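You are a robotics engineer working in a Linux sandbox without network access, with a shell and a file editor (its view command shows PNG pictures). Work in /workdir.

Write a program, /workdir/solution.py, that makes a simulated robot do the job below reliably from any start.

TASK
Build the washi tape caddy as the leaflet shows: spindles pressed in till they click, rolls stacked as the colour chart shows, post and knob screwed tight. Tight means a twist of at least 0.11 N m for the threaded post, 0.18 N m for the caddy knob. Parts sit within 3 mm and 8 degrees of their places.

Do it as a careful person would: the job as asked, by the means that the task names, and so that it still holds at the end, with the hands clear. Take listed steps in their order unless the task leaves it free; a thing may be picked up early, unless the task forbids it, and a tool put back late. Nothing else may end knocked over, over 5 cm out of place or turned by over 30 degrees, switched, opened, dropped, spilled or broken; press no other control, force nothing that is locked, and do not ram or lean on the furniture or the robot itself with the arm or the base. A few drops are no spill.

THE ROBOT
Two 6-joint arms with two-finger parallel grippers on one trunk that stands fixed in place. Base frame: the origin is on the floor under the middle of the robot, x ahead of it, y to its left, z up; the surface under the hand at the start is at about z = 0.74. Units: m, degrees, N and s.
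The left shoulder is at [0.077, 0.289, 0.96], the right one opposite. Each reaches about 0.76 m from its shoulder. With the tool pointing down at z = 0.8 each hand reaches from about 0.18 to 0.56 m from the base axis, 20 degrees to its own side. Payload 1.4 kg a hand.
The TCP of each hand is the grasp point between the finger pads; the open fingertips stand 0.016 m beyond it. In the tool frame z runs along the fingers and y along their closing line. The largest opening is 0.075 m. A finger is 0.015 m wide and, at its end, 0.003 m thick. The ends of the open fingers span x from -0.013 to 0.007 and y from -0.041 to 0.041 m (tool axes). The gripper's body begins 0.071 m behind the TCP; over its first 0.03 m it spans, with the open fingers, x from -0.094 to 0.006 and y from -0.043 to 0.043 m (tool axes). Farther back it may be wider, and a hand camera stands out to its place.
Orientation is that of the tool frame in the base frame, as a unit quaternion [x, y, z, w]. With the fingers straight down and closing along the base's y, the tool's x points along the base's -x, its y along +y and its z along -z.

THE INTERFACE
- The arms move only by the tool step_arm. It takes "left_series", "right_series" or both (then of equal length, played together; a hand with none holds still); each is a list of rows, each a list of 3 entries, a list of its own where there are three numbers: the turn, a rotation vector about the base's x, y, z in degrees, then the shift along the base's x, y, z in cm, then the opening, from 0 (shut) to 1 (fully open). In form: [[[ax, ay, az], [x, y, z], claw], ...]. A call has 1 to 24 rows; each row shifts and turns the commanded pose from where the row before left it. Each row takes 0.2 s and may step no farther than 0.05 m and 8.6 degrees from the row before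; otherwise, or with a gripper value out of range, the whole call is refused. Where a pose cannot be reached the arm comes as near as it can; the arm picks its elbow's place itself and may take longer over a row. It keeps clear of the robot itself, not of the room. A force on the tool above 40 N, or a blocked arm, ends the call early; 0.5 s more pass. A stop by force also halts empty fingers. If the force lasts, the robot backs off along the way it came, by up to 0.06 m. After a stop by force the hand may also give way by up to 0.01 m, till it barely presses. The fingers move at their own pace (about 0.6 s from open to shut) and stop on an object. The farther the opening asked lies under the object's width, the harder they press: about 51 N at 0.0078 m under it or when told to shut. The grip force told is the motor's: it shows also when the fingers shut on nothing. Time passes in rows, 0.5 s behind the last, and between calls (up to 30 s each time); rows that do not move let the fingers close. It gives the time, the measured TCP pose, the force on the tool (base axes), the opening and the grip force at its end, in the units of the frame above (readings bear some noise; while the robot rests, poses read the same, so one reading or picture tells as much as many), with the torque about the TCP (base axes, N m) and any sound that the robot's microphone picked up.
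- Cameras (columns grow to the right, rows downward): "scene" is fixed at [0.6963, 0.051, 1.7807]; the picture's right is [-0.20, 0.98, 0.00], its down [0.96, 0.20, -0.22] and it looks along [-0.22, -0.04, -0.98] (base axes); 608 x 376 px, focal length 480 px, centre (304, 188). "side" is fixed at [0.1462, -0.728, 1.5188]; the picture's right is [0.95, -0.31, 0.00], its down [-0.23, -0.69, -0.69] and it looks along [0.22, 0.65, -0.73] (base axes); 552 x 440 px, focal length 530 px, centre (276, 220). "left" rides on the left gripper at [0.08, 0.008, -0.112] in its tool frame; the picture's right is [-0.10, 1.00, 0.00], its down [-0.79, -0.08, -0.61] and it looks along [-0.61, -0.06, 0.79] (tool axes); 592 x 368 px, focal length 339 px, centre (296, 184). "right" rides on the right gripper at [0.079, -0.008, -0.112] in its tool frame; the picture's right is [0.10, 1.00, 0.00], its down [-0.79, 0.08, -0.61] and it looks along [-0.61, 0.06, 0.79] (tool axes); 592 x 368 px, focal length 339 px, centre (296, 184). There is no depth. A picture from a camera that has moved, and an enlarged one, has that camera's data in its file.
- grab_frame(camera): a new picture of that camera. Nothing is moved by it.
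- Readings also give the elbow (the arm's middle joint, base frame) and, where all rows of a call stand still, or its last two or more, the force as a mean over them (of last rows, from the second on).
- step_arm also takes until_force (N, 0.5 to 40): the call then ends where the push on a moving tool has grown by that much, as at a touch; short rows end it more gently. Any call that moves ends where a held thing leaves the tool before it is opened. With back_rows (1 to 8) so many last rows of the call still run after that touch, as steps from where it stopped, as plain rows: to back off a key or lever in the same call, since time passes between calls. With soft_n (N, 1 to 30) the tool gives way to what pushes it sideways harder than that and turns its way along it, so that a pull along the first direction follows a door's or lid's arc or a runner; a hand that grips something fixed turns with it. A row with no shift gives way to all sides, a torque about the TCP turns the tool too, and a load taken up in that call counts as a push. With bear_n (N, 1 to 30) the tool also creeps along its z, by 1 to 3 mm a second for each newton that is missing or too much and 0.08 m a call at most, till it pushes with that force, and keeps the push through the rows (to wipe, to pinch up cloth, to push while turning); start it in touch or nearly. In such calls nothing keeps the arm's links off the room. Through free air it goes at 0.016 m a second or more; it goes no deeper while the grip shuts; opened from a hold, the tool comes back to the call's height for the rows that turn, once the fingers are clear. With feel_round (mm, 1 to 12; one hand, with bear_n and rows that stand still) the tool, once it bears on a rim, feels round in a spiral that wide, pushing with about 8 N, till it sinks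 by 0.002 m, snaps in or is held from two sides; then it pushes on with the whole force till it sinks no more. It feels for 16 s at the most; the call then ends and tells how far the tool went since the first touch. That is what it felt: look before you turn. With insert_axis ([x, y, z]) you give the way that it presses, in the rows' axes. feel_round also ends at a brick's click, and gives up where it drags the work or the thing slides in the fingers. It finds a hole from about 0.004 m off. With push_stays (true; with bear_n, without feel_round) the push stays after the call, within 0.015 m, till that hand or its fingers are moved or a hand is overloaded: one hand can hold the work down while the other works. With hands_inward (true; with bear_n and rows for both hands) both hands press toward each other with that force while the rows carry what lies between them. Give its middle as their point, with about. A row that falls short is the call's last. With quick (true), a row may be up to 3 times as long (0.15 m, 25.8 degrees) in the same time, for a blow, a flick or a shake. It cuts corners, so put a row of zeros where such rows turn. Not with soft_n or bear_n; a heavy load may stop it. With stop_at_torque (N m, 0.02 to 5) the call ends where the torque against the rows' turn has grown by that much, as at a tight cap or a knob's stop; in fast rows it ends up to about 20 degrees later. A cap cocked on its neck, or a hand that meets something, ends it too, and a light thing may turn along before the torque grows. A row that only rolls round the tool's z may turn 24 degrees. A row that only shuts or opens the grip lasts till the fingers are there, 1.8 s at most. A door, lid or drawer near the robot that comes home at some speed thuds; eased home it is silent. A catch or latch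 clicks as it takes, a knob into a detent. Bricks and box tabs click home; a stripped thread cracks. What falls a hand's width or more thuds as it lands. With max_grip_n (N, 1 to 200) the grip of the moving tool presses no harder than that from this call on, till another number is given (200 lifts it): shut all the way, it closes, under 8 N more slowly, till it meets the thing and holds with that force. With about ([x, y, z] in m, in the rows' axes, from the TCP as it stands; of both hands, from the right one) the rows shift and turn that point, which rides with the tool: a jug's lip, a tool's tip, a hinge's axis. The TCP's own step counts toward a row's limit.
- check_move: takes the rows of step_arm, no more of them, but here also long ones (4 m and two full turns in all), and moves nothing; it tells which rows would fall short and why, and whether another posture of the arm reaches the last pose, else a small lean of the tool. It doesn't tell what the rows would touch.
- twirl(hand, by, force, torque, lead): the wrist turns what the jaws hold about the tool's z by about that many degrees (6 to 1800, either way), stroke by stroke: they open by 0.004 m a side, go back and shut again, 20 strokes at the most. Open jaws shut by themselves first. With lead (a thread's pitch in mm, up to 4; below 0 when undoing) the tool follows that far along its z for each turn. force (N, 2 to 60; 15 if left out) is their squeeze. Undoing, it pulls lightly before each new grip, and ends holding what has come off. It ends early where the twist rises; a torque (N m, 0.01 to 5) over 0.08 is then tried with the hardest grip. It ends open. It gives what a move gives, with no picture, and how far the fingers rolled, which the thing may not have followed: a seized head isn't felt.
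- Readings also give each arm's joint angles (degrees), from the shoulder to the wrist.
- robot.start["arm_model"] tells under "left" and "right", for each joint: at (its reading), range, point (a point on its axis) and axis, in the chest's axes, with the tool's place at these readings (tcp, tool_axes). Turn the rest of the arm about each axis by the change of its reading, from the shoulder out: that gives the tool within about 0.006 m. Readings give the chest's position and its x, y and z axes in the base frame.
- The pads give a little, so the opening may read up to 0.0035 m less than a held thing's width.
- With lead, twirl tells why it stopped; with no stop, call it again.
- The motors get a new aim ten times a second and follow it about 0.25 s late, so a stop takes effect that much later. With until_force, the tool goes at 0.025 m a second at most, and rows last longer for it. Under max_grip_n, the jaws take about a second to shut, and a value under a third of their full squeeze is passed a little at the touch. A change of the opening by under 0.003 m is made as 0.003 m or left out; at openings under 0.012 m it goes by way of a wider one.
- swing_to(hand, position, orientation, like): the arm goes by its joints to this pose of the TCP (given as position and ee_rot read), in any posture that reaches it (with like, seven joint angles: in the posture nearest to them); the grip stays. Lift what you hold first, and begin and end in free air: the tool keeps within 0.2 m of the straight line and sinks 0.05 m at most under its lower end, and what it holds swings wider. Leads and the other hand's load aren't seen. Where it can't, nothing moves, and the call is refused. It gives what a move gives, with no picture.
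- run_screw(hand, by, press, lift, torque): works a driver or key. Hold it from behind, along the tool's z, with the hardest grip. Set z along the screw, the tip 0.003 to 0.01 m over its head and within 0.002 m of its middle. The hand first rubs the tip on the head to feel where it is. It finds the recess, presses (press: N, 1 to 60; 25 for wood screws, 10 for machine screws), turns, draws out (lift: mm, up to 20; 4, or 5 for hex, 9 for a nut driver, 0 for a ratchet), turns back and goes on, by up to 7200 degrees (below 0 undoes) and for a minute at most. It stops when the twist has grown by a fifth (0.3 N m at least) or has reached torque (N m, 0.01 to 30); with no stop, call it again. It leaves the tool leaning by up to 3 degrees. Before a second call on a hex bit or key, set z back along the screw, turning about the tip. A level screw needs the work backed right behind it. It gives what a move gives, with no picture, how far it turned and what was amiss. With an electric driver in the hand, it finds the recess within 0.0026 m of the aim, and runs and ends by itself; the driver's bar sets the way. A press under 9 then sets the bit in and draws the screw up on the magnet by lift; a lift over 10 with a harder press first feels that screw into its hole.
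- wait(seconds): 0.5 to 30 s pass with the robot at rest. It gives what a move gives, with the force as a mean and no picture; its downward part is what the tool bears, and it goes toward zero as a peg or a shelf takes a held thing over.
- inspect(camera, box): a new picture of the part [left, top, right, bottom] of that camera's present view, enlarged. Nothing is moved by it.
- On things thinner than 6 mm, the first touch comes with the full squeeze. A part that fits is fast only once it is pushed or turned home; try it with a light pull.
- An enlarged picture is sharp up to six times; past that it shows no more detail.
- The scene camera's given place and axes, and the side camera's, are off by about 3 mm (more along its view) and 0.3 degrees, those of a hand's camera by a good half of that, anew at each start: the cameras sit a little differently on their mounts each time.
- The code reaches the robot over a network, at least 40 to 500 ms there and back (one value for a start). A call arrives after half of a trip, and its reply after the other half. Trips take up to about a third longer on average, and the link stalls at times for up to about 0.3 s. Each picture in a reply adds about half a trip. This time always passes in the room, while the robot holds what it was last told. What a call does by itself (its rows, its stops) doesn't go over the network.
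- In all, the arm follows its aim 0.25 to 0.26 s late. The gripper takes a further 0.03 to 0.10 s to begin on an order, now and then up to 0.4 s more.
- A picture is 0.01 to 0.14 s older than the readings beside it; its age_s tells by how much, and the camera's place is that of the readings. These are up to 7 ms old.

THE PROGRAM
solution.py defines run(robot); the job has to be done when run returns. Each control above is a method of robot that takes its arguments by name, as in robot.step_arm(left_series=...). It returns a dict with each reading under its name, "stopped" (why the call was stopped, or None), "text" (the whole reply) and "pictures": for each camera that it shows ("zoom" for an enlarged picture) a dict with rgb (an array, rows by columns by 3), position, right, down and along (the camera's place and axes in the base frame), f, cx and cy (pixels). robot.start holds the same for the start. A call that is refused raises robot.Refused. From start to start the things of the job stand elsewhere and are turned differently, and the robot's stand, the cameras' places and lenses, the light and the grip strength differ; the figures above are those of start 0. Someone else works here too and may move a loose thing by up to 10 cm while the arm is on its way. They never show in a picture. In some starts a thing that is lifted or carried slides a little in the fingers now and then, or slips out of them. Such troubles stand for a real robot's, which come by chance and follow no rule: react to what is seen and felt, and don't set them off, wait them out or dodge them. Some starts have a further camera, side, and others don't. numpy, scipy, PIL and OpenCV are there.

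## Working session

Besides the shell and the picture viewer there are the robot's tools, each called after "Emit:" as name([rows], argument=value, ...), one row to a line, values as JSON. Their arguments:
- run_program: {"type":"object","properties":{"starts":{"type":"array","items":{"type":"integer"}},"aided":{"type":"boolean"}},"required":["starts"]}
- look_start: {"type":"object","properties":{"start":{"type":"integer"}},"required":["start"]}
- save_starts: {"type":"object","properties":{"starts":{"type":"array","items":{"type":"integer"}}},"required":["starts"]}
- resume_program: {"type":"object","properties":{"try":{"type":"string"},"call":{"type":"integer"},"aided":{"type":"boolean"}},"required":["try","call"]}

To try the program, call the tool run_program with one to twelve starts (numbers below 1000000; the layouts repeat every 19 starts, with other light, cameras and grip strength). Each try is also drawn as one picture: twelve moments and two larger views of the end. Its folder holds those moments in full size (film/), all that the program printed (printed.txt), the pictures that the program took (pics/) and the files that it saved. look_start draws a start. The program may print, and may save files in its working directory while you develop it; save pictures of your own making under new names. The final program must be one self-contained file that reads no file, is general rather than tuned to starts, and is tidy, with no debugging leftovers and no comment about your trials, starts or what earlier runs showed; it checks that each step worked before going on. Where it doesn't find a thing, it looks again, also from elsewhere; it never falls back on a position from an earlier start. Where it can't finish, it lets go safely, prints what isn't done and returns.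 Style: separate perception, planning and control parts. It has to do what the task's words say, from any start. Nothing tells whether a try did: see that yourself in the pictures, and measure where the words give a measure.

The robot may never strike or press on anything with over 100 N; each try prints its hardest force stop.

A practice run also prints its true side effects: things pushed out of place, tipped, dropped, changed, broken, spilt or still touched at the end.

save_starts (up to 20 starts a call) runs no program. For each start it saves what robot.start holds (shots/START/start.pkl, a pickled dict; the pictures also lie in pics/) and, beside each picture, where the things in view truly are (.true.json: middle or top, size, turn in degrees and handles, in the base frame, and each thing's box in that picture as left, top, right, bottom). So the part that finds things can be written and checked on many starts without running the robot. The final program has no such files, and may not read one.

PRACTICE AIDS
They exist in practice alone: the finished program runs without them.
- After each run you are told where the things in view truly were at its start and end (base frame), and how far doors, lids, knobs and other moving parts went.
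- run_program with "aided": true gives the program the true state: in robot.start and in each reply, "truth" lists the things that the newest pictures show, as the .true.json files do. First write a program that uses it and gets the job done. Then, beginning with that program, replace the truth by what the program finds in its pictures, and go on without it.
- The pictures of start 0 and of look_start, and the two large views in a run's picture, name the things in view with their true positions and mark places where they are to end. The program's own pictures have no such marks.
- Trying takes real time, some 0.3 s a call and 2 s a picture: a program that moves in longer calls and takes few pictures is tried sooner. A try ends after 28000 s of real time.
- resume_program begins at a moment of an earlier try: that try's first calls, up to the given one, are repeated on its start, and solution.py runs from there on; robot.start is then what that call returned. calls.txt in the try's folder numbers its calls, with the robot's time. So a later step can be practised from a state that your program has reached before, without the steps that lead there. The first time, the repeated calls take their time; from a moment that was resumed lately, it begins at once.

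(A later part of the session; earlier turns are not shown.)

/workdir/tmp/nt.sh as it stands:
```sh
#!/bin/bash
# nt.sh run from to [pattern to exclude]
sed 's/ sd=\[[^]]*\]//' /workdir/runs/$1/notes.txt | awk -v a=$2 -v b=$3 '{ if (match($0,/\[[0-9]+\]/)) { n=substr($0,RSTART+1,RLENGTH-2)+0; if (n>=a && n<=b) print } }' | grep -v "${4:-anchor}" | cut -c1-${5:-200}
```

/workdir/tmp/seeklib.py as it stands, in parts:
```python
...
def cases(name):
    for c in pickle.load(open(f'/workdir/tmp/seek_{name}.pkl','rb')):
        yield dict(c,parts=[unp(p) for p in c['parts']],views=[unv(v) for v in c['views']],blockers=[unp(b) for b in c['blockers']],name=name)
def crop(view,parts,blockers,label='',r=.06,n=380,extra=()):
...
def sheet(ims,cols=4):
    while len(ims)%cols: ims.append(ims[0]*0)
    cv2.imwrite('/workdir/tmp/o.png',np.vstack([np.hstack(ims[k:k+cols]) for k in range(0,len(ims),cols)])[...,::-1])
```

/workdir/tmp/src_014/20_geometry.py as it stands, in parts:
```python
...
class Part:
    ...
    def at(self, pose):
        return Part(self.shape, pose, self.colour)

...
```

```bash
cd /workdir; tmp/nt.sh 014_start7 95 215 "anchor\|follow" 190
```

```text
[96] turned 152.6 of 156 False False [-0.22  1.04 -0.12 -4.42 -0.37  0.47] 0.0188 [-12.4, 0.5, 4.4] [-0.03, -0.23, 0.01]
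[98]   seated sup=0.64/199 d=[-0.14  0.01 -0.    0.29 -0.12 -3.06] [ 0.29 -0.22  1.69]
[101] turned 152.3 of 156 False False [-0.3   1.31 -0.01 -3.56 -0.44 -0.21] 0.0188 [-11.1, -0.5, 4.7] [0.11, -0.24, 0.08]
[103]   seated sup=0.56/199 d=[-0.04  0.06  0.    0.26 -0.09 -3.51] [ 0.21 -0.11  1.24]
[106] turned 152.4 of 156 False False [-0.37  1.38 -0.01 -4.85 -0.07  0.42] 0.0188 [-13.0, 0.0, 2.2] [-0.02, -0.16, 0.01]
[108]   seated sup=0.52/199 d=[-0.04  0.    0.   -0.12  0.02 -3.89] [-0.12 -0.01  0.86]
[111] turned 88.1 of 92 True False [ 0.02  0.41 -0.28 -1.98 -0.17 -4.04] 0.0188 [-7.4, -1.0, 12.6] [0.16, -0.4, 0.1]
[113]   seated sup=0.59/165 d=[ 0.08 -0.   -0.    0.35 -0.06 -4.33] [ 0.36 -0.01  0.42]
[116] turned 87.45 of 92 True False [-0.25  0.21  0.27 -0.32  0.07 -3.17] 0.0186 [-1.3, -2.9, 13.4] [0.3, -0.11, 0.27]
[118]   seated sup=0.69/163 d=[ 0.14  0.06  0.    0.32 -0.05 -4.58] [0.28 0.05 0.17]
   [121] stopped in row 4 (left hand): the torque grew by the amount asked; the commanded pose is now the measured one ['stopped in row 4 (left hand): the torque grew by the amount asked; th
[121] turned 21.33 of 92 True False [-0.87 -1.32 -1.66  4.98  0.78 -0.68] 0.0188 [-5.3, 3.6, 3.4] [0.03, 0.02, -0.09]
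[123]   seated sup=0.72/90 d=[ 0.15  0.16  0.    0.21  0.01 -4.68] [0.1  0.12 0.07]
   [126] stopped in row 3 (left hand): the torque grew by the amount asked; the commanded pose is now the measured one ['stopped in row 3 (left hand): the torque grew by the amount asked; th
[126] turned -0.01572 of 52 True True [-0.5   0.43 -0.46 -0.05  1.72 -2.65] 0.0188 [-5.4, 2.1, 1.3] [0.02, -0.09, 0.02]
[130]   seated sup=0.56/320 d=[ 0.11  0.06 -0.    0.14  0.35 -4.64] [0.09 0.43 0.11]
[130] CKPT 1 cpu 39.57
[130] STEP back spindle 301.1
[132] pick spindle left 1.604 sup=0.91/162 d=[-0.07  0.08  0.04 -0.37  4.88  0.03]
[134] shut 0.0216 40 [ 0.11  0.23  0.13 -0.15 -0.38  0.45]
[136] place 1.704 lean 45
[140]   held sup=0.77/251 d=[ 10.59 -13.75  -0.04   5.04   3.92  -0.44] wide 1.883 9.822 19.44
[140] place 16.43 lean 27.64
[144]   held sup=0.83/322 d=[-0.06  0.04  0.01  0.12  0.02  0.55] near 12.18 8.607 0.2865
[144] align [  0.66   0.66   1.26  -0.03  -0.37 -16.31]
[147]   held sup=0.80/321 d=[ 0.01 -0.12 -0.01 -0.11  0.04 -0.07] near 11.57 11.56 0.06816
[150]   held sup=0.77/322 d=[ 0.27  0.3  -0.01 -0.08 -0.11  0.05] near 11.15 8.691 0.6623
[150] peck 0 before [ 0.35 -0.15 -0.62 -1.34 -1.78 -0.89] after [-0.16 -0.05  0.24  1.69 -0.77  0.08] aside [0. 0.] [2.1, 1.7, 5.9]
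[153]   held sup=0.77/322 d=[ 0.17  0.11  0.   -0.   -0.01 -0.04] near 11.16 8.534 0.5987
[153] peck 1 before [ 0.16  0.05 -0.24 -1.69  0.77  3.42] after [-0.27 -0.88  0.22  2.49 -0.45  0.08] aside [-0.  0.] [2.0, 1.3, 5.0]
[156]   held sup=0.77/322 d=[ 0.08  0.07  0.    0.   -0.02 -0.11] near 11.18 8.502 0.3299
[156] peck 2 before [ 0.27  0.88 -0.22 -2.49  0.45  3.42] after [-0.4  -1.03  0.5   2.74  0.1   0.06] aside [ 0. -0.] [-3.9, 1.8, 4.8]
[159]   held sup=0.78/323 d=[ 0.2   0.2  -0.   -0.05 -0.08  0.08] near 11.36 8.703 0.8364
[159] peck 3 before [ 0.4   1.03 -0.5  -2.74 -0.1   3.44] after [-0.79 -0.89  0.24  2.62 -0.6   0.03] aside [0. 0.] [3.1, 1.1, 6.4]
[162]   held sup=0.68/312 d=[-0.55 -0.05 -0.02  0.02 -0.17 -0.08] wide 8.123 9.338 1.715
[162] peck 4 before [ 0.79  0.89 -0.24 -2.62  0.6   3.47] after [-0.83 -1.61 -0.81  2.72 -1.29  0.04] aside [-1.31 -0.18] [-2.7, 1.4, 5.4]
[165]   held sup=0.75/303 d=[ 0.36  0.23  0.01 -0.09  0.06  0.04] near 10.46 8.372 0.5034
[165] peck 5 before [ 0.83  1.61  0.81 -2.72  1.29  3.46] after [ 0.08 -1.66 -0.13  2.99  0.27  0.01] aside [ 1.08 -0.76] [0.7, 1.6, 5.0]
[168]   held sup=0.78/322 d=[ 0.07 -0.15  0.01  0.04  0.03  0.29] near 11.34 6.993 1.735
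[168] peck 6 before [-0.08  1.66  0.13 -2.99 -0.27  3.49] after [-0.21 -2.68  0.19  4.33  0.2   0.39] aside [-0.  0.] [0.6, 1.3, 4.2]
[168] align [ 0.21  2.68 -0.19 -4.33 -0.2   3.11]
[171]   held sup=0.68/321 d=[-0.13 -0.2  -0.01 -0.08  0.04  0.01] wide 6.169 9.486 0.3631
[174]   held sup=0.62/237 d=[0.61 0.01 0.02 0.02 0.09 0.24] wide 6.886 7.272 0.2863
[174] peck 7 before [ 0.01  1.33  0.96 -1.36  0.14  2.1 ] after [ 0.67 -1.32 -1.12  1.71 -0.43  2.15] aside [-0.68 -1.13] [1.8, 0.9, 4.5]
[177]   held sup=0.52/320 d=[-1.17 -0.41 -0.04  0.07 -0.24  0.11] wide 5.891 6.53 2.102
[177] peck 8 before [-0.67  1.32  1.12 -1.71  0.43  1.35] after [-1.73 -2.27  0.61  3.53 -1.61  3.03] aside [1.27 0.36] [1.9, 0.7, 5.0]
[180]   held sup=0.77/322 d=[ 0.6   0.48  0.01  0.05  0.08 -0.29] near 11.14 11.08 0.0309
[180] peck 9 before [ 1.73  2.27 -0.61 -3.53  1.61  0.47] after [ 0.01 -0.33 -3.54  0.28 -2.27 -0.29] aside [-0.  0.] [3.1, 1.0, 4.4]
[183]   held sup=0.65/237 d=[ 0.76 -0.04  0.04 -0.16  0.27 -0.09] wide 7.539 7.763 0.1713
[183] peck 10 before [-0.01  0.33  3.54 -0.28  2.27  3.79] after [ 0.61 -3.02 -4.7   1.73 -1.41  1.88] aside [ 0.45 -1.24] [-1.1, 1.5, 4.4]
[186]   held sup=0.78/322 d=[-1.   -0.1  -0.07  0.23 -0.45  0.11] wide 9.525 11.28 1.716
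[186] peck 11 before [-0.61  3.02  4.7  -1.73  1.41  1.62] after [-0.79 -4.23 -7.74  1.03 -4.21  2.96] aside [0.52 1.22] [2.5, 0.5, 5.0]
[186] MISHAP the spindle does not go on
[186] STEP back spindle 375.4
[187] set down spindle [ 0.42 -0.11  0.76] 5.751 8 0
[211] pick spindle left 2.332 sup=0.55/181 d=[-0.08 -0.13  1.45 -2.56  1.77  0.42]
[215] shut 0.0218 44.6 [-0.32 -0.1  -0.09  0.33 -0.34 -0.5 ]
```

```bash
cd /workdir; grep -h "\] place" runs/014_start*/notes.txt | awk '{print int($3*2)/2}' | sort -n | uniq -c; grep -h "\] pick" runs/014_start*/notes.txt | sed 's/.*\(left\|right\) \([0-9.]*\) sup.*/\2/' | awk '{print int($1)}' | sort -n | uniq -c; echo; tmp/nt.sh 014_start7 368 395 "anchor\|follow" 210;  echo; tmp/nt.sh 014_start7 436 470 "anchor\|follow" 210
```

```text
     20 0
     19 0.5
     20 1
     23 1.5
     12 2
      4 2.5
      1 4
      1 4.5
      1 6.5
      1 16
      1 22
     11 0
     39 1
     44 2
      9 3
     12 4
      1 5
      1 6
      1 7
      1 8
      2 9
      1 22
      1 23

[369]   held sup=0.70/199 d=[ 0.2  -0.14 -0.   -0.02  0.07  0.24] wide 7.695 7.786 0.05999
[369] peck 0 before [ -0.    -0.27  -1.02  -0.29  -4.92 -24.44] after [-0.16  0.26  0.37 -0.21  0.94 -5.94] aside [0. 0.] [0.7, 0.1, 1.4]
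[370] slid [ 0.09 -0.07  0.21  1.47  1.7   2.5 ] [-0.3, 0.2, 2.4]
[374]   seated sup=0.63/238 d=[ 0.14 -0.31 -0.    1.62  1.05 -9.99] [1.66 1.06 0.51]
[374] CKPT 8 cpu 110.6
[374] STEP red roll 657.1
[378] pick red roll left 1.247 sup=0.87/149 d=[ 0.09 -0.02  0.   -0.64  0.98 -0.84]
[381] shut 0.038 13 [ 0.24  0.02 -0.03  0.29 -0.11 -0.98]
   [382] stopped in row 4 (left hand): the held thing left the tool; the commanded pose is now the measured one ['stopped in row 4 (left hand): the held thing left the tool; the commanded pose is now the measur
[382] MISHAP the left arm was stopped: stopped in row 4 (left hand): the held thing left the tool; the commanded pose is now the measured one
[382] STEP red roll 676.5

[436]   seated sup=0.63/141 d=[ -0.14   1.06  -0.     0.54   0.54 -24.23] [0.4  0.52 1.27]
[436] CKPT 10 cpu 128.1
[436] STEP yellow roll 761.2
[438] pick yellow roll left 1.605 sup=0.71/149 d=[ 0.13 -0.34 -0.   -1.22  1.26 -1.52]
[440] shut 0.0396 13.3 [-0.04  0.01 -0.14 -0.18  0.82 -0.54]
[442] place 1.195 lean 7.04e-15
[445]   held sup=0.75/251 d=[-0.37  0.35 -0.    0.44  1.01  0.29] near 9.514 9.491 0.1501
[448]   held sup=0.69/245 d=[-0.39 -0.03 -0.    0.09  0.05 -0.13] near 8.475 8.416 0.04007
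[448] peck 0 before [  0.37  -0.3    0.38   0.24  -0.2  -26.52] after [-0.34  0.25  0.15  1.26  0.73 -6.39] aside [0. 0.] [1.1, -0.4, 2.0]
[449] slid [-0.2   0.07 -0.1   1.77 -0.28  0.72] [-1.9, 0.6, 2.2]
[453]   seated sup=0.58/172 d=[ -0.36   1.27  -0.01   1.1   -0.98 -15.37] [ 0.93 -1.03  2.64]
[453] MISHAP the yellow roll is not seen to be home
[453] STEP yellow roll 784.5
[464]   seated sup=0.68/139 d=[ -1.11  -0.16  -0.     0.81  -0.97 -17.88] [ 0.83 -1.12  0.12]
[464] CKPT 11 cpu 135.9
[464] STEP pink roll 812.9
[466] pick pink roll left 2.258 sup=0.83/150 d=[-0.04  0.06 -0.    0.04 -0.91  1.18]
[469] shut 0.0396 13.4 [ 0.39  0.08  0.22  0.03 -0.15 -1.68]
```

```bash
cd /workdir; tmp/nt.sh 014_start4 232 285 "xxxx" 210;  echo; tmp/nt.sh 014_start5 322 360 "xxxx" 210; cat tmp/pics.py
```

```text
[232]   follow sup=0.76/599 d=[ 0.    0.    0.01 -0.04 -0.22 -0.  ]
[233]   anchor left sup=0.83/397 d=[-0.01 -0.01  0.09 -0.    0.08 -0.17]
[233]   held sup=0.61/250 d=[ 0.18  0.18 -0.01 -0.09  0.    0.28] wide 6.758 7.279 0.8834
[233] peck 3 before [ 0.72 -0.6  -0.19  0.1  -0.26  3.99] after [-0.31  0.51  0.06  1.1   0.29 -0.35] aside [0. 0.] [1.2, 0.5, 5.9]
[235]   follow sup=0.77/603 d=[ 0.    0.    0.14 -0.09 -0.21 -0.  ]
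[236]   anchor left sup=0.78/409 d=[ 0.11  0.01 -0.25 -0.11 -0.22 -0.2 ]
[236]   held sup=0.65/244 d=[-0.23 -0.37  0.03  0.14 -0.21  0.14] near 7.757 7.474 0.2177
[236] peck 4 before [ 0.31 -0.51 -0.06 -1.1  -0.29  3.85] after [-1.25  0.15  0.37 -0.69 -1.74 -0.12] aside [-1.31 -0.18] [-1.8, 0.1, 6.5]
[238]   follow sup=0.75/600 d=[-0.    0.    0.14  0.17 -1.34 -0.01]
[239]   anchor left sup=0.80/402 d=[-0.08 -0.03 -0.13 -0.17  1.54 -0.22]
[239]   held sup=0.48/150 d=[ 0.74 -0.44 -0.01  0.14  0.26 -1.12] near 3.992 3.266 8.174
[239] peck 5 before [ 1.25 -0.15 -0.37  0.69  1.74  3.62] after [-0.15 -0.08  0.21  1.47 -0.69 -1.47] aside [ 1.08 -0.76] [-3.0, 2.6, 7.5]
[241]   follow sup=0.75/604 d=[-0.    0.    0.09 -0.12 -0.25 -0.01]
[242]   anchor left sup=0.79/408 d=[ 0.05  0.05  0.06  0.05 -0.2   0.31]
[242]   held sup=0.58/235 d=[-1.29  0.09  0.08 -0.01 -0.52 -0.82] wide 3.457 6.639 1.772
[242] peck 6 before [ 0.15  0.08 -0.21 -1.47  0.69  4.97] after [-1.95  0.37  0.21 -1.19 -0.71 -2.02] aside [-0.  0.] [0.5, 1.4, 4.9]
[244]   follow sup=0.73/604 d=[-0.    0.    0.   -0.04 -0.2  -0.01]
[245]   anchor left sup=0.79/402 d=[-0.06  0.   -0.01 -0.15  0.03  0.37]
[245]   held sup=0.66/234 d=[ 0.04 -0.2   0.   -0.02 -0.24  0.01] near 7.844 6.426 6.803
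[245] peck 7 before [ 1.95 -0.37 -0.21  1.19  0.71  5.52] after [-0.87  0.01 -0.01 -1.08 -0.41 -2.59] aside [-0.68 -1.13] [6.6, 1.8, 7.0]
[246] press 10 [-0.8   0.35  0.35 -0.16  0.11  2.85] [-1.6, -0.4, 15.4] [0.37, -0.15, -0.01]
[247] press 15 [-0.72  0.35  0.11 -0.64 -2.96 -0.27] [1.0, -3.0, 19.0] [0.27, -0.12, -0.01]
[248] press 20 [-0.38  0.33  0.18 -0.98 -2.99 -1.66] [-0.2, -5.0, 21.2] [0.2, -0.15, 0.01]
[249] press 25 [-0.2   0.89 -0.22 -1.3  -4.51 -4.75] [-1.3, -8.5, 22.3] [0.1, -0.12, 0.03]
[250] press 30 [-0.02  0.89 -0.14 -2.04 -5.78 -7.85] [-2.8, -10.7, 23.8] [-0.09, -0.1, 0.03]
[251] eased [-0.73  0.34  0.01 -1.28 -0.05 -0.61] [8.7, -2.4, -2.6]
[254]   follow sup=0.77/591 d=[-0.    0.   -0.38 -0.05  1.05 -0.01]
[255]   anchor left sup=0.71/437 d=[-0.05  0.01  0.29  0.35  1.96  1.3 ]
[255]   seated sup=0.10/233 d=[-0.02  0.   -0.   -0.    0.04 -2.9 ] [-0.    0.03  2.1 ]
[255] MISHAP the right spindle is not seen to be home
[255] STEP right spindle 500.8
[260]   follow sup=0.72/638 d=[ 0.   -0.   -2.94  1.73 -0.37 -0.  ]
[265]   anchor left sup=0.63/626 d=[-0.01  0.05  0.56 -0.12 -6.4   2.39]
[266]   anchor right sup=0.78/593 d=[-0.1   0.16 -0.41  0.77  4.07  0.58]
[266]   seated sup=0.25/266 d=[ 0.   -0.04 -0.    0.17 -0.16 -2.4 ] [ 0.19 -0.16  2.6 ]

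[322]   anchor right sup=0.69/418 d=[ 0.09  0.04 -0.09  0.31  0.58  0.42]
[322]   seated sup=0.79/268 d=[ -0.13  -0.23  -0.    -0.58   0.65 -10.24] [-0.55  0.63  0.26]
[322] CKPT 8 cpu 111.5
[322] STEP red roll 636.3
[325] pick red roll left 2.011 sup=0.92/134 d=[-0.01 -0.09  0.   -0.12  0.94  0.31]
[328] shut 0.0382 15.1 [ 0.11 -0.07  0.28  0.35 -0.07 -0.4 ]
[330]   anchor right sup=0.75/940 d=[-0.02  0.04 -0.87  3.16 -1.48  0.8 ]
[330] place 0.8062 lean 25
[332]   follow sup=0.75/941 d=[ 0.    0.   -0.04  0.54  0.3   0.  ]
[333]   anchor left sup=0.74/705 d=[-0.24 -0.28 -0.51  1.81 -1.27  0.91]
[333]   held sup=0.78/245 d=[-1.46  0.39  0.    0.2   0.29 -0.06] near 9.873 9.761 0.3558
[335]   follow sup=0.77/886 d=[-0.    0.    0.02 -0.68 -0.26 -0.  ]
[336]   anchor left sup=0.72/667 d=[-0.03 -0.01 -0.22  0.32  0.13 -0.17]
[336]   held sup=0.72/244 d=[ 1.26 -0.13 -0.    0.05 -0.03 -0.21] wide 8.796 8.882 0.5651
[336] peck 0 before [  1.22  -0.51  -0.62   2.84  -0.87 -24.16] after [ 0.95  0.14  0.38  0.91 -0.37 -3.55] aside [0. 0.] [-0.6, -0.7, 0.4]
[337] slid [ 0.29  0.33  0.25  0.44 -0.24  0.78] [-3.1, -0.5, 1.7]
[340]   follow sup=0.75/912 d=[ 0.    0.    0.05 -0.12 -0.07  0.  ]
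[341]   anchor left sup=0.74/840 d=[0.05 0.03 0.15 0.62 1.34 0.81]
[341]   seated sup=0.63/177 d=[ -0.19   0.03  -0.    -0.48  -1.96 -29.94] [-0.48 -1.98  3.06]
[341] MISHAP the red roll is not seen to be home
[341] STEP red roll 668.4
[346]   follow sup=0.74/1046 d=[-0.    0.   -0.45  1.37 -0.99  0.  ]
[351]   anchor left sup=0.66/971 d=[ 0.04  0.42 -0.4  -1.76 -2.29  1.22]
[352]   anchor right sup=0.72/943 d=[ 0.08  0.09 -0.2   0.52  1.31  1.6 ]
[352]   seated sup=0.74/195 d=[ -0.89  -0.3   -0.    -0.22  -2.15 -32.91] [-0.18 -2.27  0.09]
[352] CKPT 9 cpu 117.8
[352] STEP orange roll 697
[354] pick orange roll left 3.956 sup=0.92/103 d=[-0.04  0.03  0.   -1.05  1.04 -0.03]
[357] shut 0.0398 11.9 [-0.   -0.11  0.02  0.27  0.2  -0.21]
[359]   follow sup=0.71/985 d=[-0.    0.   -0.12  0.16 -1.79 -0.02]
[359] place 1.438 lean 30
import sys; sys.path.insert(0,'/workdir')
from replay import *
log=pickle.load(open(sys.argv[1]+'/record.pkl','rb')); ims=[]
for k in map(int,sys.argv[2:]):
    r=unpack(log[k][2]); im=list(r['pictures'].values())[0]['rgb'].copy(); cv2.putText(im,f'{k} {log[k][1]["camera"]}',(4,18),0,.6,(255,0,0),2); ims.append(cv2.resize(im,(592,368)))
while len(ims)%2: ims.append(ims[0]*0)
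cv2.imwrite('tmp/o.png',np.vstack([np.hstack(ims[k:k+2]) for k in range(0,len(ims),2)])[...,::-1])
```

```bash
cd /workdir; tmp/nt.sh 014_start4 205 232 "anchor\|follow" 200; echo ...; tmp/nt.sh 014_start4 266 320 "anchor\|follow" 170; python tmp/pics.py runs/014_start4 229 230 238 239 244 245 254 255
```

```text
[207] pick spindle left 1.79 sup=0.85/162 d=[ 0.48 -0.83  0.08  2.65  1.33 -1.11]
[210] shut 0.0216 42.1 [-0.17 -0.13  0.03  0.19 -0.13  0.23]
[212] place 0.08682 lean 45
[215]   held sup=0.66/285 d=[-16.77   3.51   0.22  -1.06  -4.25   3.98] wide 5.515 8.534 20.58
[215] place 0.05889 lean 27.89
[218]   held sup=0.60/263 d=[-0.46 -0.66  0.02  0.14 -0.06 -0.14] near 7.233 7.163 2.395
[218] align [  0.57   0.56  -2.58   3.65  -3.68 -14.87]
[221]   held sup=0.61/248 d=[-0.28 -0.51  0.02  0.22 -0.08 -0.61] near 7.173 3.033 6.712
[224]   held sup=0.63/238 d=[-0.13 -0.17 -0.   -0.07 -0.01  0.1 ] near 7.394 3.711 1.008
[224] peck 0 before [ 0.36  0.84 -0.39 -1.33  0.91 -2.95] after [-0.58  0.22  0.16 -0.27 -0.15 -0.93] aside [0. 0.] [-3.7, 2.0, 4.8]
[227]   held sup=0.61/246 d=[-0.08 -0.    0.   -0.02 -0.08  0.63] wide 7.097 7.229 0.869
[227] peck 1 before [ 0.58 -0.22 -0.16  0.27  0.15  4.43] after [-0.87  0.4   0.28  0.34 -0.57 -0.19] aside [-0.  0.] [-2.7, 0.4, 4.8]
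[230]   held sup=0.62/243 d=[-0.01  0.06  0.01  0.06 -0.02 -0.24] near 7.307 6.945 0.1136
[230] peck 2 before [ 0.87 -0.4  -0.28 -0.34  0.57  3.69] after [-0.72  0.6   0.19 -0.1   0.26 -0.49] aside [ 0. -0.] [-2.8, 1.3, 5.2]
...
[266]   seated sup=0.25/266 d=[ 0.   -0.04 -0.    0.17 -0.16 -2.4 ] [ 0.19 -0.16  2.6 ]
[287] pick spindle right 2.09 sup=0.92/112 d=[-0.02  0.01 -0.08  1.59  4.44 -1.92]
[290] shut 0.0218 43.2 [-0.09  0.04  0.02 -0.18  0.03 -0.72]
[292] place 0.7695 lean 45
[295]   held sup=0.60/251 d=[-0.07  0.96  0.01 -0.15 -0.06  0.21] near 7.173 6.954 0.09577
[295] align [ -0.51  -0.49   0.58   1.74   4.08 -15.96]
[298]   held sup=0.69/253 d=[ 0.01 -0.06 -0.   -0.08  0.08  0.75] near 8.571 8.562 0.02247
[301]   held sup=0.54/236 d=[-0.03  0.11  0.    0.08 -0.04 -0.38] wide 6.027 6.032 0.07578
[301] peck 0 before [-0.05  0.25  0.13 -0.91 -0.64 -0.43] after [-0.01 -0.16 -0.1   0.24  0.08 -3.31] aside [0. 0.] [-0.3, -2.5, 1.6]
[302] press 10 [ 0.37  1.18 -0.09 -1.93  0.76 -3.3 ] [-2.7, -3.6, 11.3] [-0.03, 0.07, -0.07]
   [303] None ['heard: snap']
[303] press 15 [ 0.31  1.44 -0.13 -2.6   0.59 -6.16] [-0.1, -1.9, 16.7] [-0.05, 0.01, -0.02]
[304] eased [-0.21  0.03 -0.08 -0.71 -0.04  0.17] [-0.1, 0.7, -0.3]
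[308]   seated sup=0.76/181 d=[-0.05 -0.05 -0.    0.41  0.07 -5.44] [ 0.43  0.04 -0.44]
[308] CKPT 4 cpu 91.2
[308] STEP black roll 597.3
[312] pick black roll left 1.664 sup=0.89/151 d=[2.71 0.08 0.   2.54 3.64 1.1 ]
[315] shut 0.0382 15.6 [ 0.22  0.04  0.28 -0.1  -0.64 -0.91]
[317] place 2.214 lean 25
[320]   held sup=0.46/208 d=[-1.16  1.12 -0.   -1.11 -0.82  2.04] wide 4.447 4.498 0.2495
```

View /workdir/tmp/o.png

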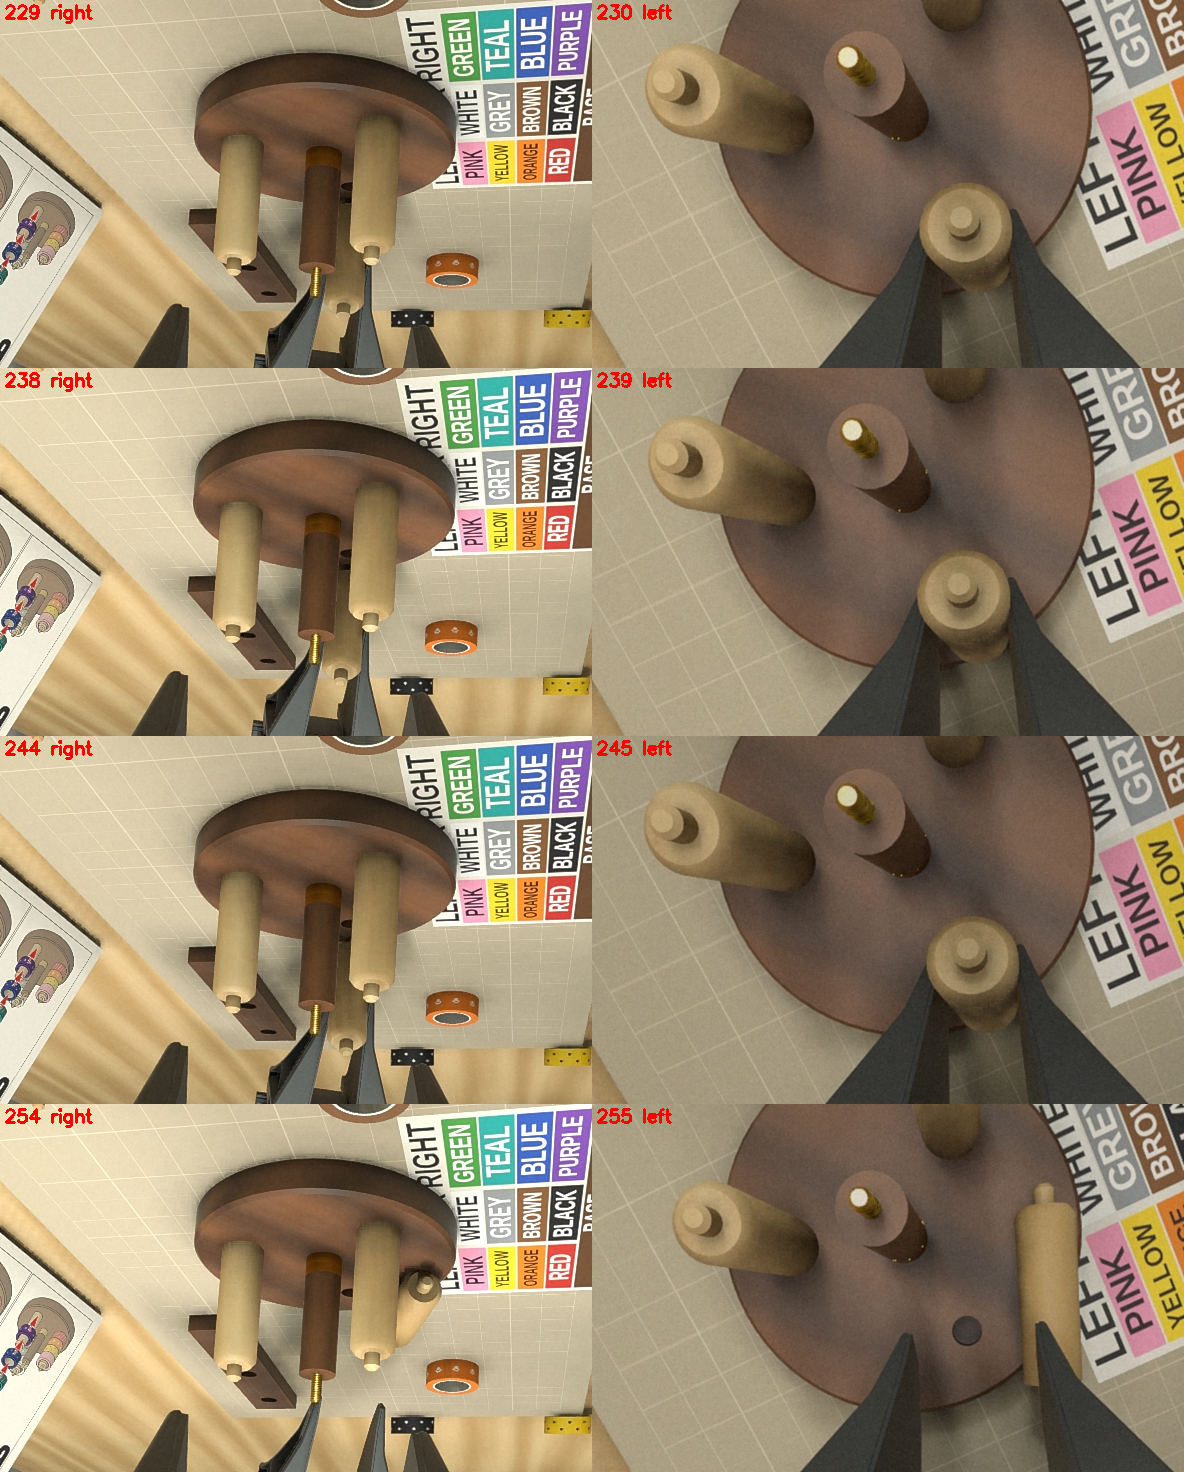

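```bash
cd /workdir; cat tmp/dumpseek.py tmp/seeklib.py tmp/h2.py replay.py; cat src/30_fit.py
```

```text
"""replays a run and saves every see_held / see_seated / anchor / follow situation"""
import sys; sys.path.insert(0,'/workdir')
from replay import *
import copy
def program_of(folder):
    G={'__name__':'solution'}; exec(compile(open(folder+'/solution.py').read(),'solution','exec'),G); return G
def pack(G,b):
    if isinstance(b,G['Gripper']): return ('G',b.pose.copy(),b.opening)
    if isinstance(b.shape,G['Cluster']): return ('C',np.c_[b.shape.centres[:,0],b.shape.radii],b.pose.copy())
    return ('P',b.shape.name,b.pose.copy(),b.colour)
def packv(v): return (cv2.imencode('.png',np.ascontiguousarray(v.rgb))[1],v.focal,v.centre,v.pose.copy())
if __name__=='__main__':
  for folder in sys.argv[1:]:
    G=program_of(folder); out=[]; inner=G['seek_edges']
    def se(parts,views,pivot,doubt,grain,blockers,shifts,turns=(np.eye(4),),*a,**k):
        f=inner(parts,views,pivot,doubt,grain,blockers,shifts,turns,*a,**k); fr=sys._getframe(1); who=fr.f_code.co_name
        if who in ('see_held','see_seated'):
            arm=fr.f_locals.get('arm')
            out.append(dict(n=G['REC'].n,who=who,parts=[pack(G,p) for p in parts],views=[packv(v) for v in views],pivot=pivot,doubt=doubt,grain=grain,blockers=[pack(G,b) for b in blockers],shifts=shifts,turns=turns,fit=(f.motion,f.support,f.seen),tool=arm.pose if arm else None))
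        return f
    G['seek_edges']=se; G['which']=lambda r:-1
    play(G,folder); pickle.dump(out,open('tmp/seek_'+folder.split('/')[-1]+'.pkl','wb')); print(folder,len(out))
import sys; sys.path.insert(0,'/workdir')
from devlib import *
SH2={s.name:s for s in (MAT,CHART,BASE,RACK,PLATE,ROLL,POST,SPINDLE,KNOB,BENCH,LEAFLET)}
UN=np.r_[[DEG]*3,[MM]*3]
def unp(b):
    if b[0]=='G': return Gripper(b[1],b[2])
    if b[0]=='C': return Part(Cluster(b[1]),b[2])
    return Part(SH2[b[1]],b[2],b[3])
def unv(v): return View(dict(rgb=cv2.imdecode(v[0],1),f=v[1],cx=v[2][0],cy=v[2][1]),v[3])
def cases(name):
    for c in pickle.load(open(f'/workdir/tmp/seek_{name}.pkl','rb')):
        yield dict(c,parts=[unp(p) for p in c['parts']],views=[unv(v) for v in c['views']],blockers=[unp(b) for b in c['blockers']],name=name)
def crop(view,parts,blockers,label='',r=.06,n=380,extra=()):
    c=parts[0].middle; s=n/2/(r*view.focal/view.local(c)[2]); u=view.project(c)
    M=np.array([[s,0,n/2-s*u[0]+(s-1)/2],[0,s,n/2-s*u[1]+(s-1)/2]]); im=cv2.warpAffine(view.rgb,M,(n,n),flags=cv2.INTER_CUBIC)
    w=View(dict(rgb=im,f=view.focal*s,cx=n/2-s*(u[0]-view.centre[0]),cy=n/2-s*(u[1]-view.centre[1])),view.pose); im=im.copy()
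    for ps,col in ((parts,(0,255,255)),(extra,(255,0,255))):
        if len(ps):
            rows=visible_edges(ps,w.eye,blockers); rows=rows[w.shows(rows[:,:3])&view.shows(rows[:,:3])]
            for p in w.project(rows[:,:3]): cv2.circle(im,(int(p[0]),int(p[1])),1,col,-1)
    cv2.putText(im,label,(4,16),0,.5,(255,0,0),2); return im
def sheet(ims,cols=4):
    while len(ims)%cols: ims.append(ims[0]*0)
    cv2.imwrite('/workdir/tmp/o.png',np.vstack([np.hstack(ims[k:k+cols]) for k in range(0,len(ims),cols)])[...,::-1])
from seeklib import *
def masked(view,place,blockers,label):
    im=view.rgb.copy(); depth=view.local(place)[2]
    spots=np.stack(np.meshgrid(np.arange(0,view.size[0],2),np.arange(0,view.size[1],2)),-1)
    pts=apply(view.pose,depth*np.dstack([(spots-view.centre)/view.focal,np.ones(spots.shape[:2])])).reshape(-1,3)
    hid=np.zeros(len(pts),bool)
    for b in blockers:
        if isinstance(b,Gripper) or isinstance(b.shape,Cluster): hid|=b.hides(pts,view.eye)
    m=cv2.resize(hid.reshape(spots.shape[:2]).astype(np.uint8),tuple(view.size),interpolation=cv2.INTER_NEAREST)
    im=np.clip(255*(im/255.)**.6,0,255).astype(np.uint8)
    cs,_=cv2.findContours(m,cv2.RETR_LIST,cv2.CHAIN_APPROX_SIMPLE); cv2.drawContours(im,cs,-1,(255,0,0),1)
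    cv2.putText(im,label,(4,16),0,.5,(255,0,0),2); return im
if __name__=='__main__':
  ims=[]
  for a in sys.argv[1:]:
    s,*ns=a.split(',')
    for c in cases(s):
        if str(c['n']) in ns:
            v=c['views'][-1]; im=masked(v,c['parts'][0].middle,c['blockers'],f"{s} {c['n']}")
            rows=visible_edges(c['parts'],v.eye,c['blockers'])
            for p in v.project(rows[:,:3]): cv2.circle(im,(int(p[0]),int(p[1])),1,(0,255,255),-1)
            ims.append(cv2.resize(im,(592,368)))
  sheet(ims,2)
"""usage: from replay import *; G=program('x_1.py'); play(G,'runs/009_start0')"""
import os; os.environ['OMP_NUM_THREADS']='1'; os.environ['OPENBLAS_NUM_THREADS']='1'
import glob,pickle,cv2,numpy as np,sys
from mont import mont
def unpack(r): return dict(r,pictures={k:dict(p,rgb=cv2.imdecode(p['rgb'],1)) for k,p in r['pictures'].items()})
class End(BaseException): pass
class Replay:
    replay=True; Refused=type('Refused',(Exception,),{})
    def __init__(s,folder,skip=0,stop=10**9): s.log=pickle.load(open(folder+'/record.pkl','rb')); s.k=skip; s.stop=stop; s.start=unpack(s.log[0][2])
    def __getattr__(s,name):
        def f(**a):
            s.k+=1
            if s.k>=min(len(s.log),s.stop): raise End('end of record')
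            if s.log[s.k][0]!=name and {name,s.log[s.k][0]}!={'inspect','grab_frame'}: raise End(f'diverged at {s.k}: {name} vs {s.log[s.k][0]}')
            r=unpack(s.log[s.k][2])
            if r['pictures']: p=list(r['pictures'].values())[0]; r['pictures']={'zoom':p,a['camera']:p}
            return r
        return f
def program(*extra):
    G={'__name__':'solution'}
    for f in sorted(glob.glob('/workdir/src/[0-9]*.py'))+['/workdir/x_dev.py',*extra]: exec(compile(open(f).read(),f,'exec'),G)
    return G
def watch(G):
    """records every edge fit as (call, view copy, parts after, blockers, fit)"""
    fits=[]; inner=G['fit_edges']
    def fe(parts,views,pivot,doubt,reach,blockers=(),start=None):
        f=inner(parts,views,pivot,doubt,reach,blockers,start); import copy
        fits.append((G['REC'].n,[copy.copy(v) for v in views],[p.at(f.motion@p.pose) for p in parts],[copy.copy(b) for b in blockers],f)); return f
    G['fit_edges']=fe; return fits
def overlay(G,item,k=0):
    n,views,parts,blockers,f=item; v=views[k]; im=v.rgb.copy(); rows=G['visible_edges'](parts,v.eye,blockers); rows=rows[v.shows(rows[:,:3])]
    for u in v.project(rows[:,:3]): cv2.circle(im,(int(u[0]),int(u[1])),1,(0,255,255),-1)
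    cv2.putText(im,f'{n} {parts[0].name} {f.support:.2f}',(4,16),0,.55,(255,0,0),2); return im
def play(G,folder,**k):
    try: G['run'](Replay(folder,**k))
    except End as e: print(e)
# ======================================================================================
# PERCEPTION
# ======================================================================================

class View:
    """A picture with its camera's pose. The camera's axes are right, down and along."""

    HUE_STRESS = 2.5

    def __init__(self, picture, pose=None):
        self.rgb = np.asarray(picture["rgb"])
        self.focal = picture["f"]
        self.centre = np.array([picture["cx"], picture["cy"]])
        self.size = np.array(self.rgb.shape[1::-1])
        self.pose = self.told_pose(picture) if pose is None else pose

    @staticmethod
    def told_pose(picture):
        u, _, v = np.linalg.svd(np.column_stack([picture[k] for k in ("right", "down", "along")]))
        return frame(picture["position"], u @ v)

    @property
    def eye(self):
        return self.pose[:3, 3]

    def local(self, points):
        return (np.asarray(points) - self.eye) @ self.pose[:3, :3]

    def project(self, points):
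        local = self.local(points)
        return self.centre + self.focal * local[..., :2] / np.maximum(local[..., 2:], 1e-3)

    def shows(self, points, border=3):
        pixels = self.project(points)
        inside = ((pixels > border) & (pixels < self.size - border)).all(-1)
        return inside & (self.local(points)[..., 2] > 0.02)

    def slop(self, place):
        """By how much this view may differ from another camera's about a place: most of all in distance."""
        sight = np.r_[0, 0, 0, place - self.eye]
        return spread(0.15, 0.15) + 0.015 ** 2 * np.outer(sight, sight)

    def onto_level(self, points, height):
        """Where the lines of sight through the points meet a level plane."""
        sight = points - self.eye
        return self.eye + sight * (height - self.eye[2]) / np.minimum(sight[..., 2:], -1e-6)

    def tones(self, pixels, blur):
        """The picture at these pixels in logarithms, so that an edge counts the same in light and shade.

        Hue is stressed over brightness: pale wood differs from the mat mostly in hue.
        """
        flat = pixels.reshape(-1, 2)
        low = np.clip(flat.min(0) - 3 * blur - 2, 0, self.size - 2).astype(int)
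        high = np.clip(flat.max(0) + 3 * blur + 2, low + 2, self.size).astype(int)
        cut = self.rgb[low[1]:high[1], low[0]:high[0]].astype(np.float32)
        logs = np.log(sample(cv2.GaussianBlur(cut, (0, 0), blur), pixels - low) + 25)
        return cv2.transform(logs, self.HUE_STRESS * np.eye(3) + (1 - self.HUE_STRESS) / 3)

    def colours(self, points):
        return sample(self.rgb, self.project(points)[None])[0].astype(float)


def sample(image, pixels):
    pixels = (pixels - 0.5).astype(np.float32)
    return cv2.remap(image, pixels[..., 0], pixels[..., 1], cv2.INTER_LINEAR,
                     borderMode=cv2.BORDER_REPLICATE)


def visible_edges(parts, eye, blockers=()):
    """The edge rows of the parts in the world, without those that something hides."""
    found = []
    for part in parts:
        rows = part.shape.edges(apply(inverse(part.pose), eye))
        rows[:, :9] = (rows[:, :9].reshape(-1, 3) @ part.pose[:3, :3].T).reshape(-1, 9)
        rows[:, :3] += part.pose[:3, 3]
        found.append(rows)
    rows = np.concatenate(found)
    for blocker in (*parts, *blockers):
        rows = rows[~blocker.hides(rows[:, :3], eye)]
    return rows


def picture_normals(view, rows):
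    """Each edge point's pixel, and the direction across the edge to its outer side."""
    pixels = view.project(rows[:, :3])
    along = unit(view.project(rows[:, :3] + 1e-4 * rows[:, 3:6]) - pixels)
    normals = np.c_[along[:, 1], -along[:, 0]]
    outward = view.project(rows[:, :3] + 1e-4 * rows[:, 6:9]) - pixels
    return pixels, normals * np.where((normals * outward).sum(1) < 0, -1, 1)[:, None]


class EdgeSearch:
    """Looks across each expected edge of one view for the edges that are really there."""

    STEPS = 12
    CLEAR_CONTRAST = 0.12

    def __init__(self, view, rows, reach):
        self.view, self.points = view, rows[:, :3]
        pixels, self.normals = picture_normals(view, rows)
        self.scale = view.focal / view.local(self.points)[:, 2]
        self.span = max(reach * float(np.median(self.scale)), 2.5)
        step = self.span / self.STEPS
        blur = max(0.7 * step, 0.8)
        gap = max(int(round(blur / step)), 1)
        offsets = np.arange(-self.STEPS - gap - 1, self.STEPS + gap + 2) * step
        lines = pixels[:, None] + offsets[None, :, None] * self.normals[:, None]
        sideways = 1.5 * blur * np.c_[-self.normals[:, 1], self.normals[:, 0]][:, None]
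        before, centre, after = np.split(view.tones(np.concatenate([lines - sideways, lines, lines + sideways]), blur), 3)
        profile = (before + centre + after) / 3
        change = (profile[:, 2 * gap:] - profile[:, :-2 * gap]) * blur / (gap * step)
        strength = np.linalg.norm(change, axis=2)
        strength *= np.where(change.sum(2) * rows[:, 9:] < 0, 0.3, 1)
        askew = np.linalg.norm(after - before, axis=2)[:, gap + 1:-gap - 1] / 1.5
        low, mid, high = strength[:, :-2], strength[:, 1:-1], strength[:, 2:]
        peak = (mid > low) & (mid >= high)
        fraction = np.where(peak, (high - low) / np.maximum(2 * (2 * mid - low - high), 1e-9), 0)
        self.offsets = offsets[gap + 1:-gap - 1] + fraction * step
        clear = mid ** 2 / (mid ** 2 + self.CLEAR_CONTRAST ** 2 + 2 * askew ** 2)
        self.merits = peak * clear * np.sqrt(mid / (mid.max(1, keepdims=True) + 1e-9))
        self.pixels = pixels

    def match(self, motion, softness):
        """For the points after a motion: how far each is from its best edge, and that edge's merit."""
        points = apply(motion, self.points)
        moved = ((self.view.project(points) - self.pixels) * self.normals).sum(1)
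        misses = self.offsets - moved[:, None]
        width = max(softness * self.span, 0.7)
        merits = self.merits / (1 + (misses / width) ** 2) ** 2
        best = np.arange(len(points)), merits.argmax(1)
        return points, misses[best] / self.scale, merits[best]

    def slopes(self, points, pivot):
        """How each point moves across its edge, per turn about the pivot and per shift."""
        local = self.view.local(points)
        inward = -(self.normals * local[:, :2]).sum(1) / local[:, 2]
        across = np.c_[self.normals, inward] @ self.view.pose[:3, :3].T
        return np.c_[np.cross(points - pivot, across), across]


class Fit:
    """The motion that lays some parts onto their edges in the views, and how well it does."""

    def __init__(self, motion, pivot, covariance, support, seen):
        self.motion, self.pivot, self.covariance = motion, pivot, covariance
        self.support, self.seen = support, seen

    @property
    def merit(self):
        """For choosing between fits: how far the support is from being chance."""
        return (self.support - EdgeMap.CHANCE) * np.sqrt(self.seen)


def spread(turns, shifts, axes=None):
    """A covariance of turns (degrees) and shifts (MM), about and along the columns of axes."""
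    sigma = np.r_[np.broadcast_to(turns, 3) * DEG, np.broadcast_to(shifts, 3) * MM]
    axes = np.kron(np.eye(2), np.eye(3) if axes is None else axes)
    return axes @ np.diag(sigma ** 2) @ axes.T


def fit_edges(parts, views, pivot, doubt, reach, blockers=(), start=None):
    """Moves the parts together till their edges lie on those of the pictures.

    doubt is the covariance of that motion beforehand, reach how far off an edge may be.
    """
    weight, step = np.linalg.inv(doubt), np.zeros(6) if start is None else np.array(start, float)
    normal, support, seen = weight, 0.0, 0
    reaches = [reach]
    while reaches[-1] > 0.9 * MM:
        reaches.append(reaches[-1] / 2)
    for reach in reaches:
        motion = twist(step, pivot)
        placed = [part.at(motion @ part.pose) for part in parts]
        searches, sights = [], {}
        for view in views:
            key = view.eye.tobytes()
            if key not in sights:
                sights[key] = visible_edges(placed, view.eye, blockers)
            rows = sights[key][view.shows(sights[key][:, :3])]
            if len(rows) > 4:
                searches.append(EdgeSearch(view, rows, reach))
        if not searches:
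            return Fit(motion, pivot, doubt, 0.0, 0)
        origin, seen = inverse(motion), sum(len(search.points) for search in searches)
        for softness in (0.6, 0.45, 0.3, 0.3):
            normal, pull, support = weight.copy(), -weight @ step, 0.0
            for search in searches:
                points, misses, merits = search.match(twist(step, pivot) @ origin, softness)
                slopes = search.slopes(points, pivot + step[3:])
                noise = (0.08 * MM) ** 2 + (0.35 / search.scale) ** 2 + (0.12 * reach) ** 2
                weights = merits / noise * min(1, 60 / seen)
                insight = slopes.T @ (slopes * weights[:, None])
                trust = np.linalg.inv(np.eye(6) + insight @ search.view.slop(pivot)) if len(sights) > 1 else np.eye(6)
                normal += trust @ insight
                pull += trust @ slopes.T @ (weights * misses)
                support += np.minimum(2 * merits, 1).sum() / seen
            step = step + np.linalg.solve(normal, pull)
    return Fit(twist(step, pivot), pivot + step[3:], np.linalg.inv(normal), support, seen)


def edge_field(tones, faint):
    """Each pixel's edge as a complex number: near 1 in size if clear, its angle twice the normal's."""
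    slope = cv2.Sobel(tones, cv2.CV_32F, 0, 1) / 8 + 1j * cv2.Sobel(tones, cv2.CV_32F, 1, 0) / 8
    return ((slope ** 2).sum(2) / ((abs(slope) ** 2).sum(2) + faint ** 2)).astype(np.complex64)


def thinned(rows, count):
    return rows[np.linspace(0, len(rows) - 1, min(len(rows), count)).astype(int)]


class EdgeMap:
    """The edges of one view at a coarse grain, for trying very many poses of some parts."""

    CHANCE = 0.15

    def __init__(self, view, place, grain, blockers):
        """What the blockers hide of things as far away as place is left out."""
        depth = view.local(place)[2]
        self.view, self.stride = view, max(grain * view.focal / depth, 1.0)
        spots = np.stack(np.meshgrid(*(np.arange(self.stride / 2, side, self.stride) for side in view.size)), -1)
        coarse = spots[::2, ::2]
        points = apply(view.pose, depth * np.dstack([(coarse - view.centre) / view.focal, np.ones(coarse.shape[:2])]))
        hidden = np.zeros(coarse.shape[:2], bool)
        for blocker in blockers:
            hidden |= blocker.hides(points.reshape(-1, 3), view.eye).reshape(hidden.shape)
        shown = ~np.kron(hidden, np.ones((2, 2), bool))[:len(spots), :spots.shape[1]]
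        self.shown = np.pad(shown, 1)
        self.field = np.pad(edge_field(view.tones(spots, 1.1 * self.stride), 0.04) * shown, 1)

    def scores(self, parts, motions):
        """For each of some small motions of the parts, how many of their edge points meet an edge."""
        rows = thinned(visible_edges(parts, self.view.eye), 300)
        _, normals = picture_normals(self.view, rows)
        moves = (inverse(self.view.pose) @ motions).astype(np.float32)
        local = moves[:, :3, :3] @ rows[:, :3].T.astype(np.float32) + moves[:, :3, 3:]
        pixels = self.view.focal * local[:, :2] / np.maximum(local[:, 2:], 1e-3) + self.view.centre[:, None]
        column, row = (np.clip(pixels[:, k] / self.stride + 1, 0, self.field.shape[1 - k] - 1).astype(int) for k in (0, 1))
        weights = ((normals[:, 1] - 1j * normals[:, 0]) ** 2).astype(np.complex64)
        return (self.field[row, column] @ weights).real - self.CHANCE * self.shown[row, column].sum(1)


def shifts_within(reach, step, *axes):
    """A grid of shifts along some axes, as motions."""
    counts = np.arange(-round(reach / step), round(reach / step) + 1)
    shifts = np.array(list(itertools.product(counts * step, repeat=len(axes)))) @ np.array(axes)
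    motions = np.tile(np.eye(4), (len(shifts), 1, 1))
    motions[:, :3, 3] = shifts
    return motions[np.linalg.norm(shifts, axis=1) < reach + step / 2]


def turns_within(reach, step, axis, pivot):
    """Turns about one axis through a pivot, as motions."""
    counts = np.arange(-round(reach / step), round(reach / step) + 1)
    return [twist(np.r_[axis * count * step, 0, 0, 0], pivot) for count in counts]


def seek_edges(parts, views, pivot, doubt, grain, blockers, shifts, turns=(np.eye(4),)):
    """Like fit_edges, for parts that may be off by any of the turns and then any of the shifts."""
    maps = [EdgeMap(view, pivot, grain, blockers) for view in views]
    scores = np.array([sum(edges.scores([part.at(motion @ part.pose) for part in parts], shifts) for edges in maps)
                       for motion in turns])
    marks = bounds(parts, 0.0)
    places = np.array([shifts[:, :3, :3] @ apply(motion, marks).T + shifts[:, :3, 3:] for motion in turns])
    fits, least = [], scores.max() - 0.4 * abs(scores.max())
    while len(fits) < 3 and scores.max() >= least:
        best = np.unravel_index(scores.argmax(), scores.shape)
        scores[np.linalg.norm(places - places[best], axis=2).max(-1) < 3.5 * grain] = -np.inf
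        motion = shifts[best[1]] @ turns[best[0]]
        fit = fit_edges([part.at(motion @ part.pose) for part in parts], views, apply(motion, pivot), doubt,
                        2 * grain, blockers)
        fit.motion = fit.motion @ motion
        fits.append(fit)
    return max(fits, key=lambda fit: fit.merit)
```

```bash
cd /workdir; ls runs/014_start4; (timeout 570 python tmp/dumpseek.py runs/014_start4 > tmp/d1.txt 2>&1 & timeout 570 python tmp/dumpseek.py runs/014_start5 > tmp/d2.txt 2>&1; wait); cat tmp/d1.txt tmp/d2.txt; cat > tmp/h3.py <<'E'
from seeklib import *
ims=[]
for a in sys.argv[1:]:
    s,*ns=a.split(',')
    for c in cases(s):
        if str(c['n']) in ns:
            after=[p.at(c['fit'][0]@p.pose) for p in c['parts']]
            for v in c['views']: ims.append(crop(v,after,c['blockers'],f"{s} {c['n']} {c['fit'][1]:.2f}",extra=c['parts']))
sheet(ims)
E
cd tmp; python h3.py 014_start4,215,218,230,245
```

```text
calls.txt
ck_0.pkl
ck_1.pkl
ck_10.pkl
ck_11.pkl
ck_12.pkl
ck_13.pkl
ck_14.pkl
ck_15.pkl
ck_16.pkl
ck_17.pkl
ck_18.pkl
ck_2.pkl
ck_3.pkl
ck_4.pkl
ck_5.pkl
ck_6.pkl
ck_7.pkl
ck_8.pkl
ck_9.pkl
film
film.png
notes.txt
pics
printed.txt
record.pkl
solution.py
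left 0 t 1364.1 ['[255] MISHAP the right spindle is not seen to be home', '[485] MISHAP the blue roll is not where it was']
calls 716 cpu 134
runs/014_start4 108
left 1 t 1213.0 ['[341] MISHAP the red roll is not seen to be home']
calls 607 cpu 119
diverged at 607: inspect vs step_arm
runs/014_start5 94
```

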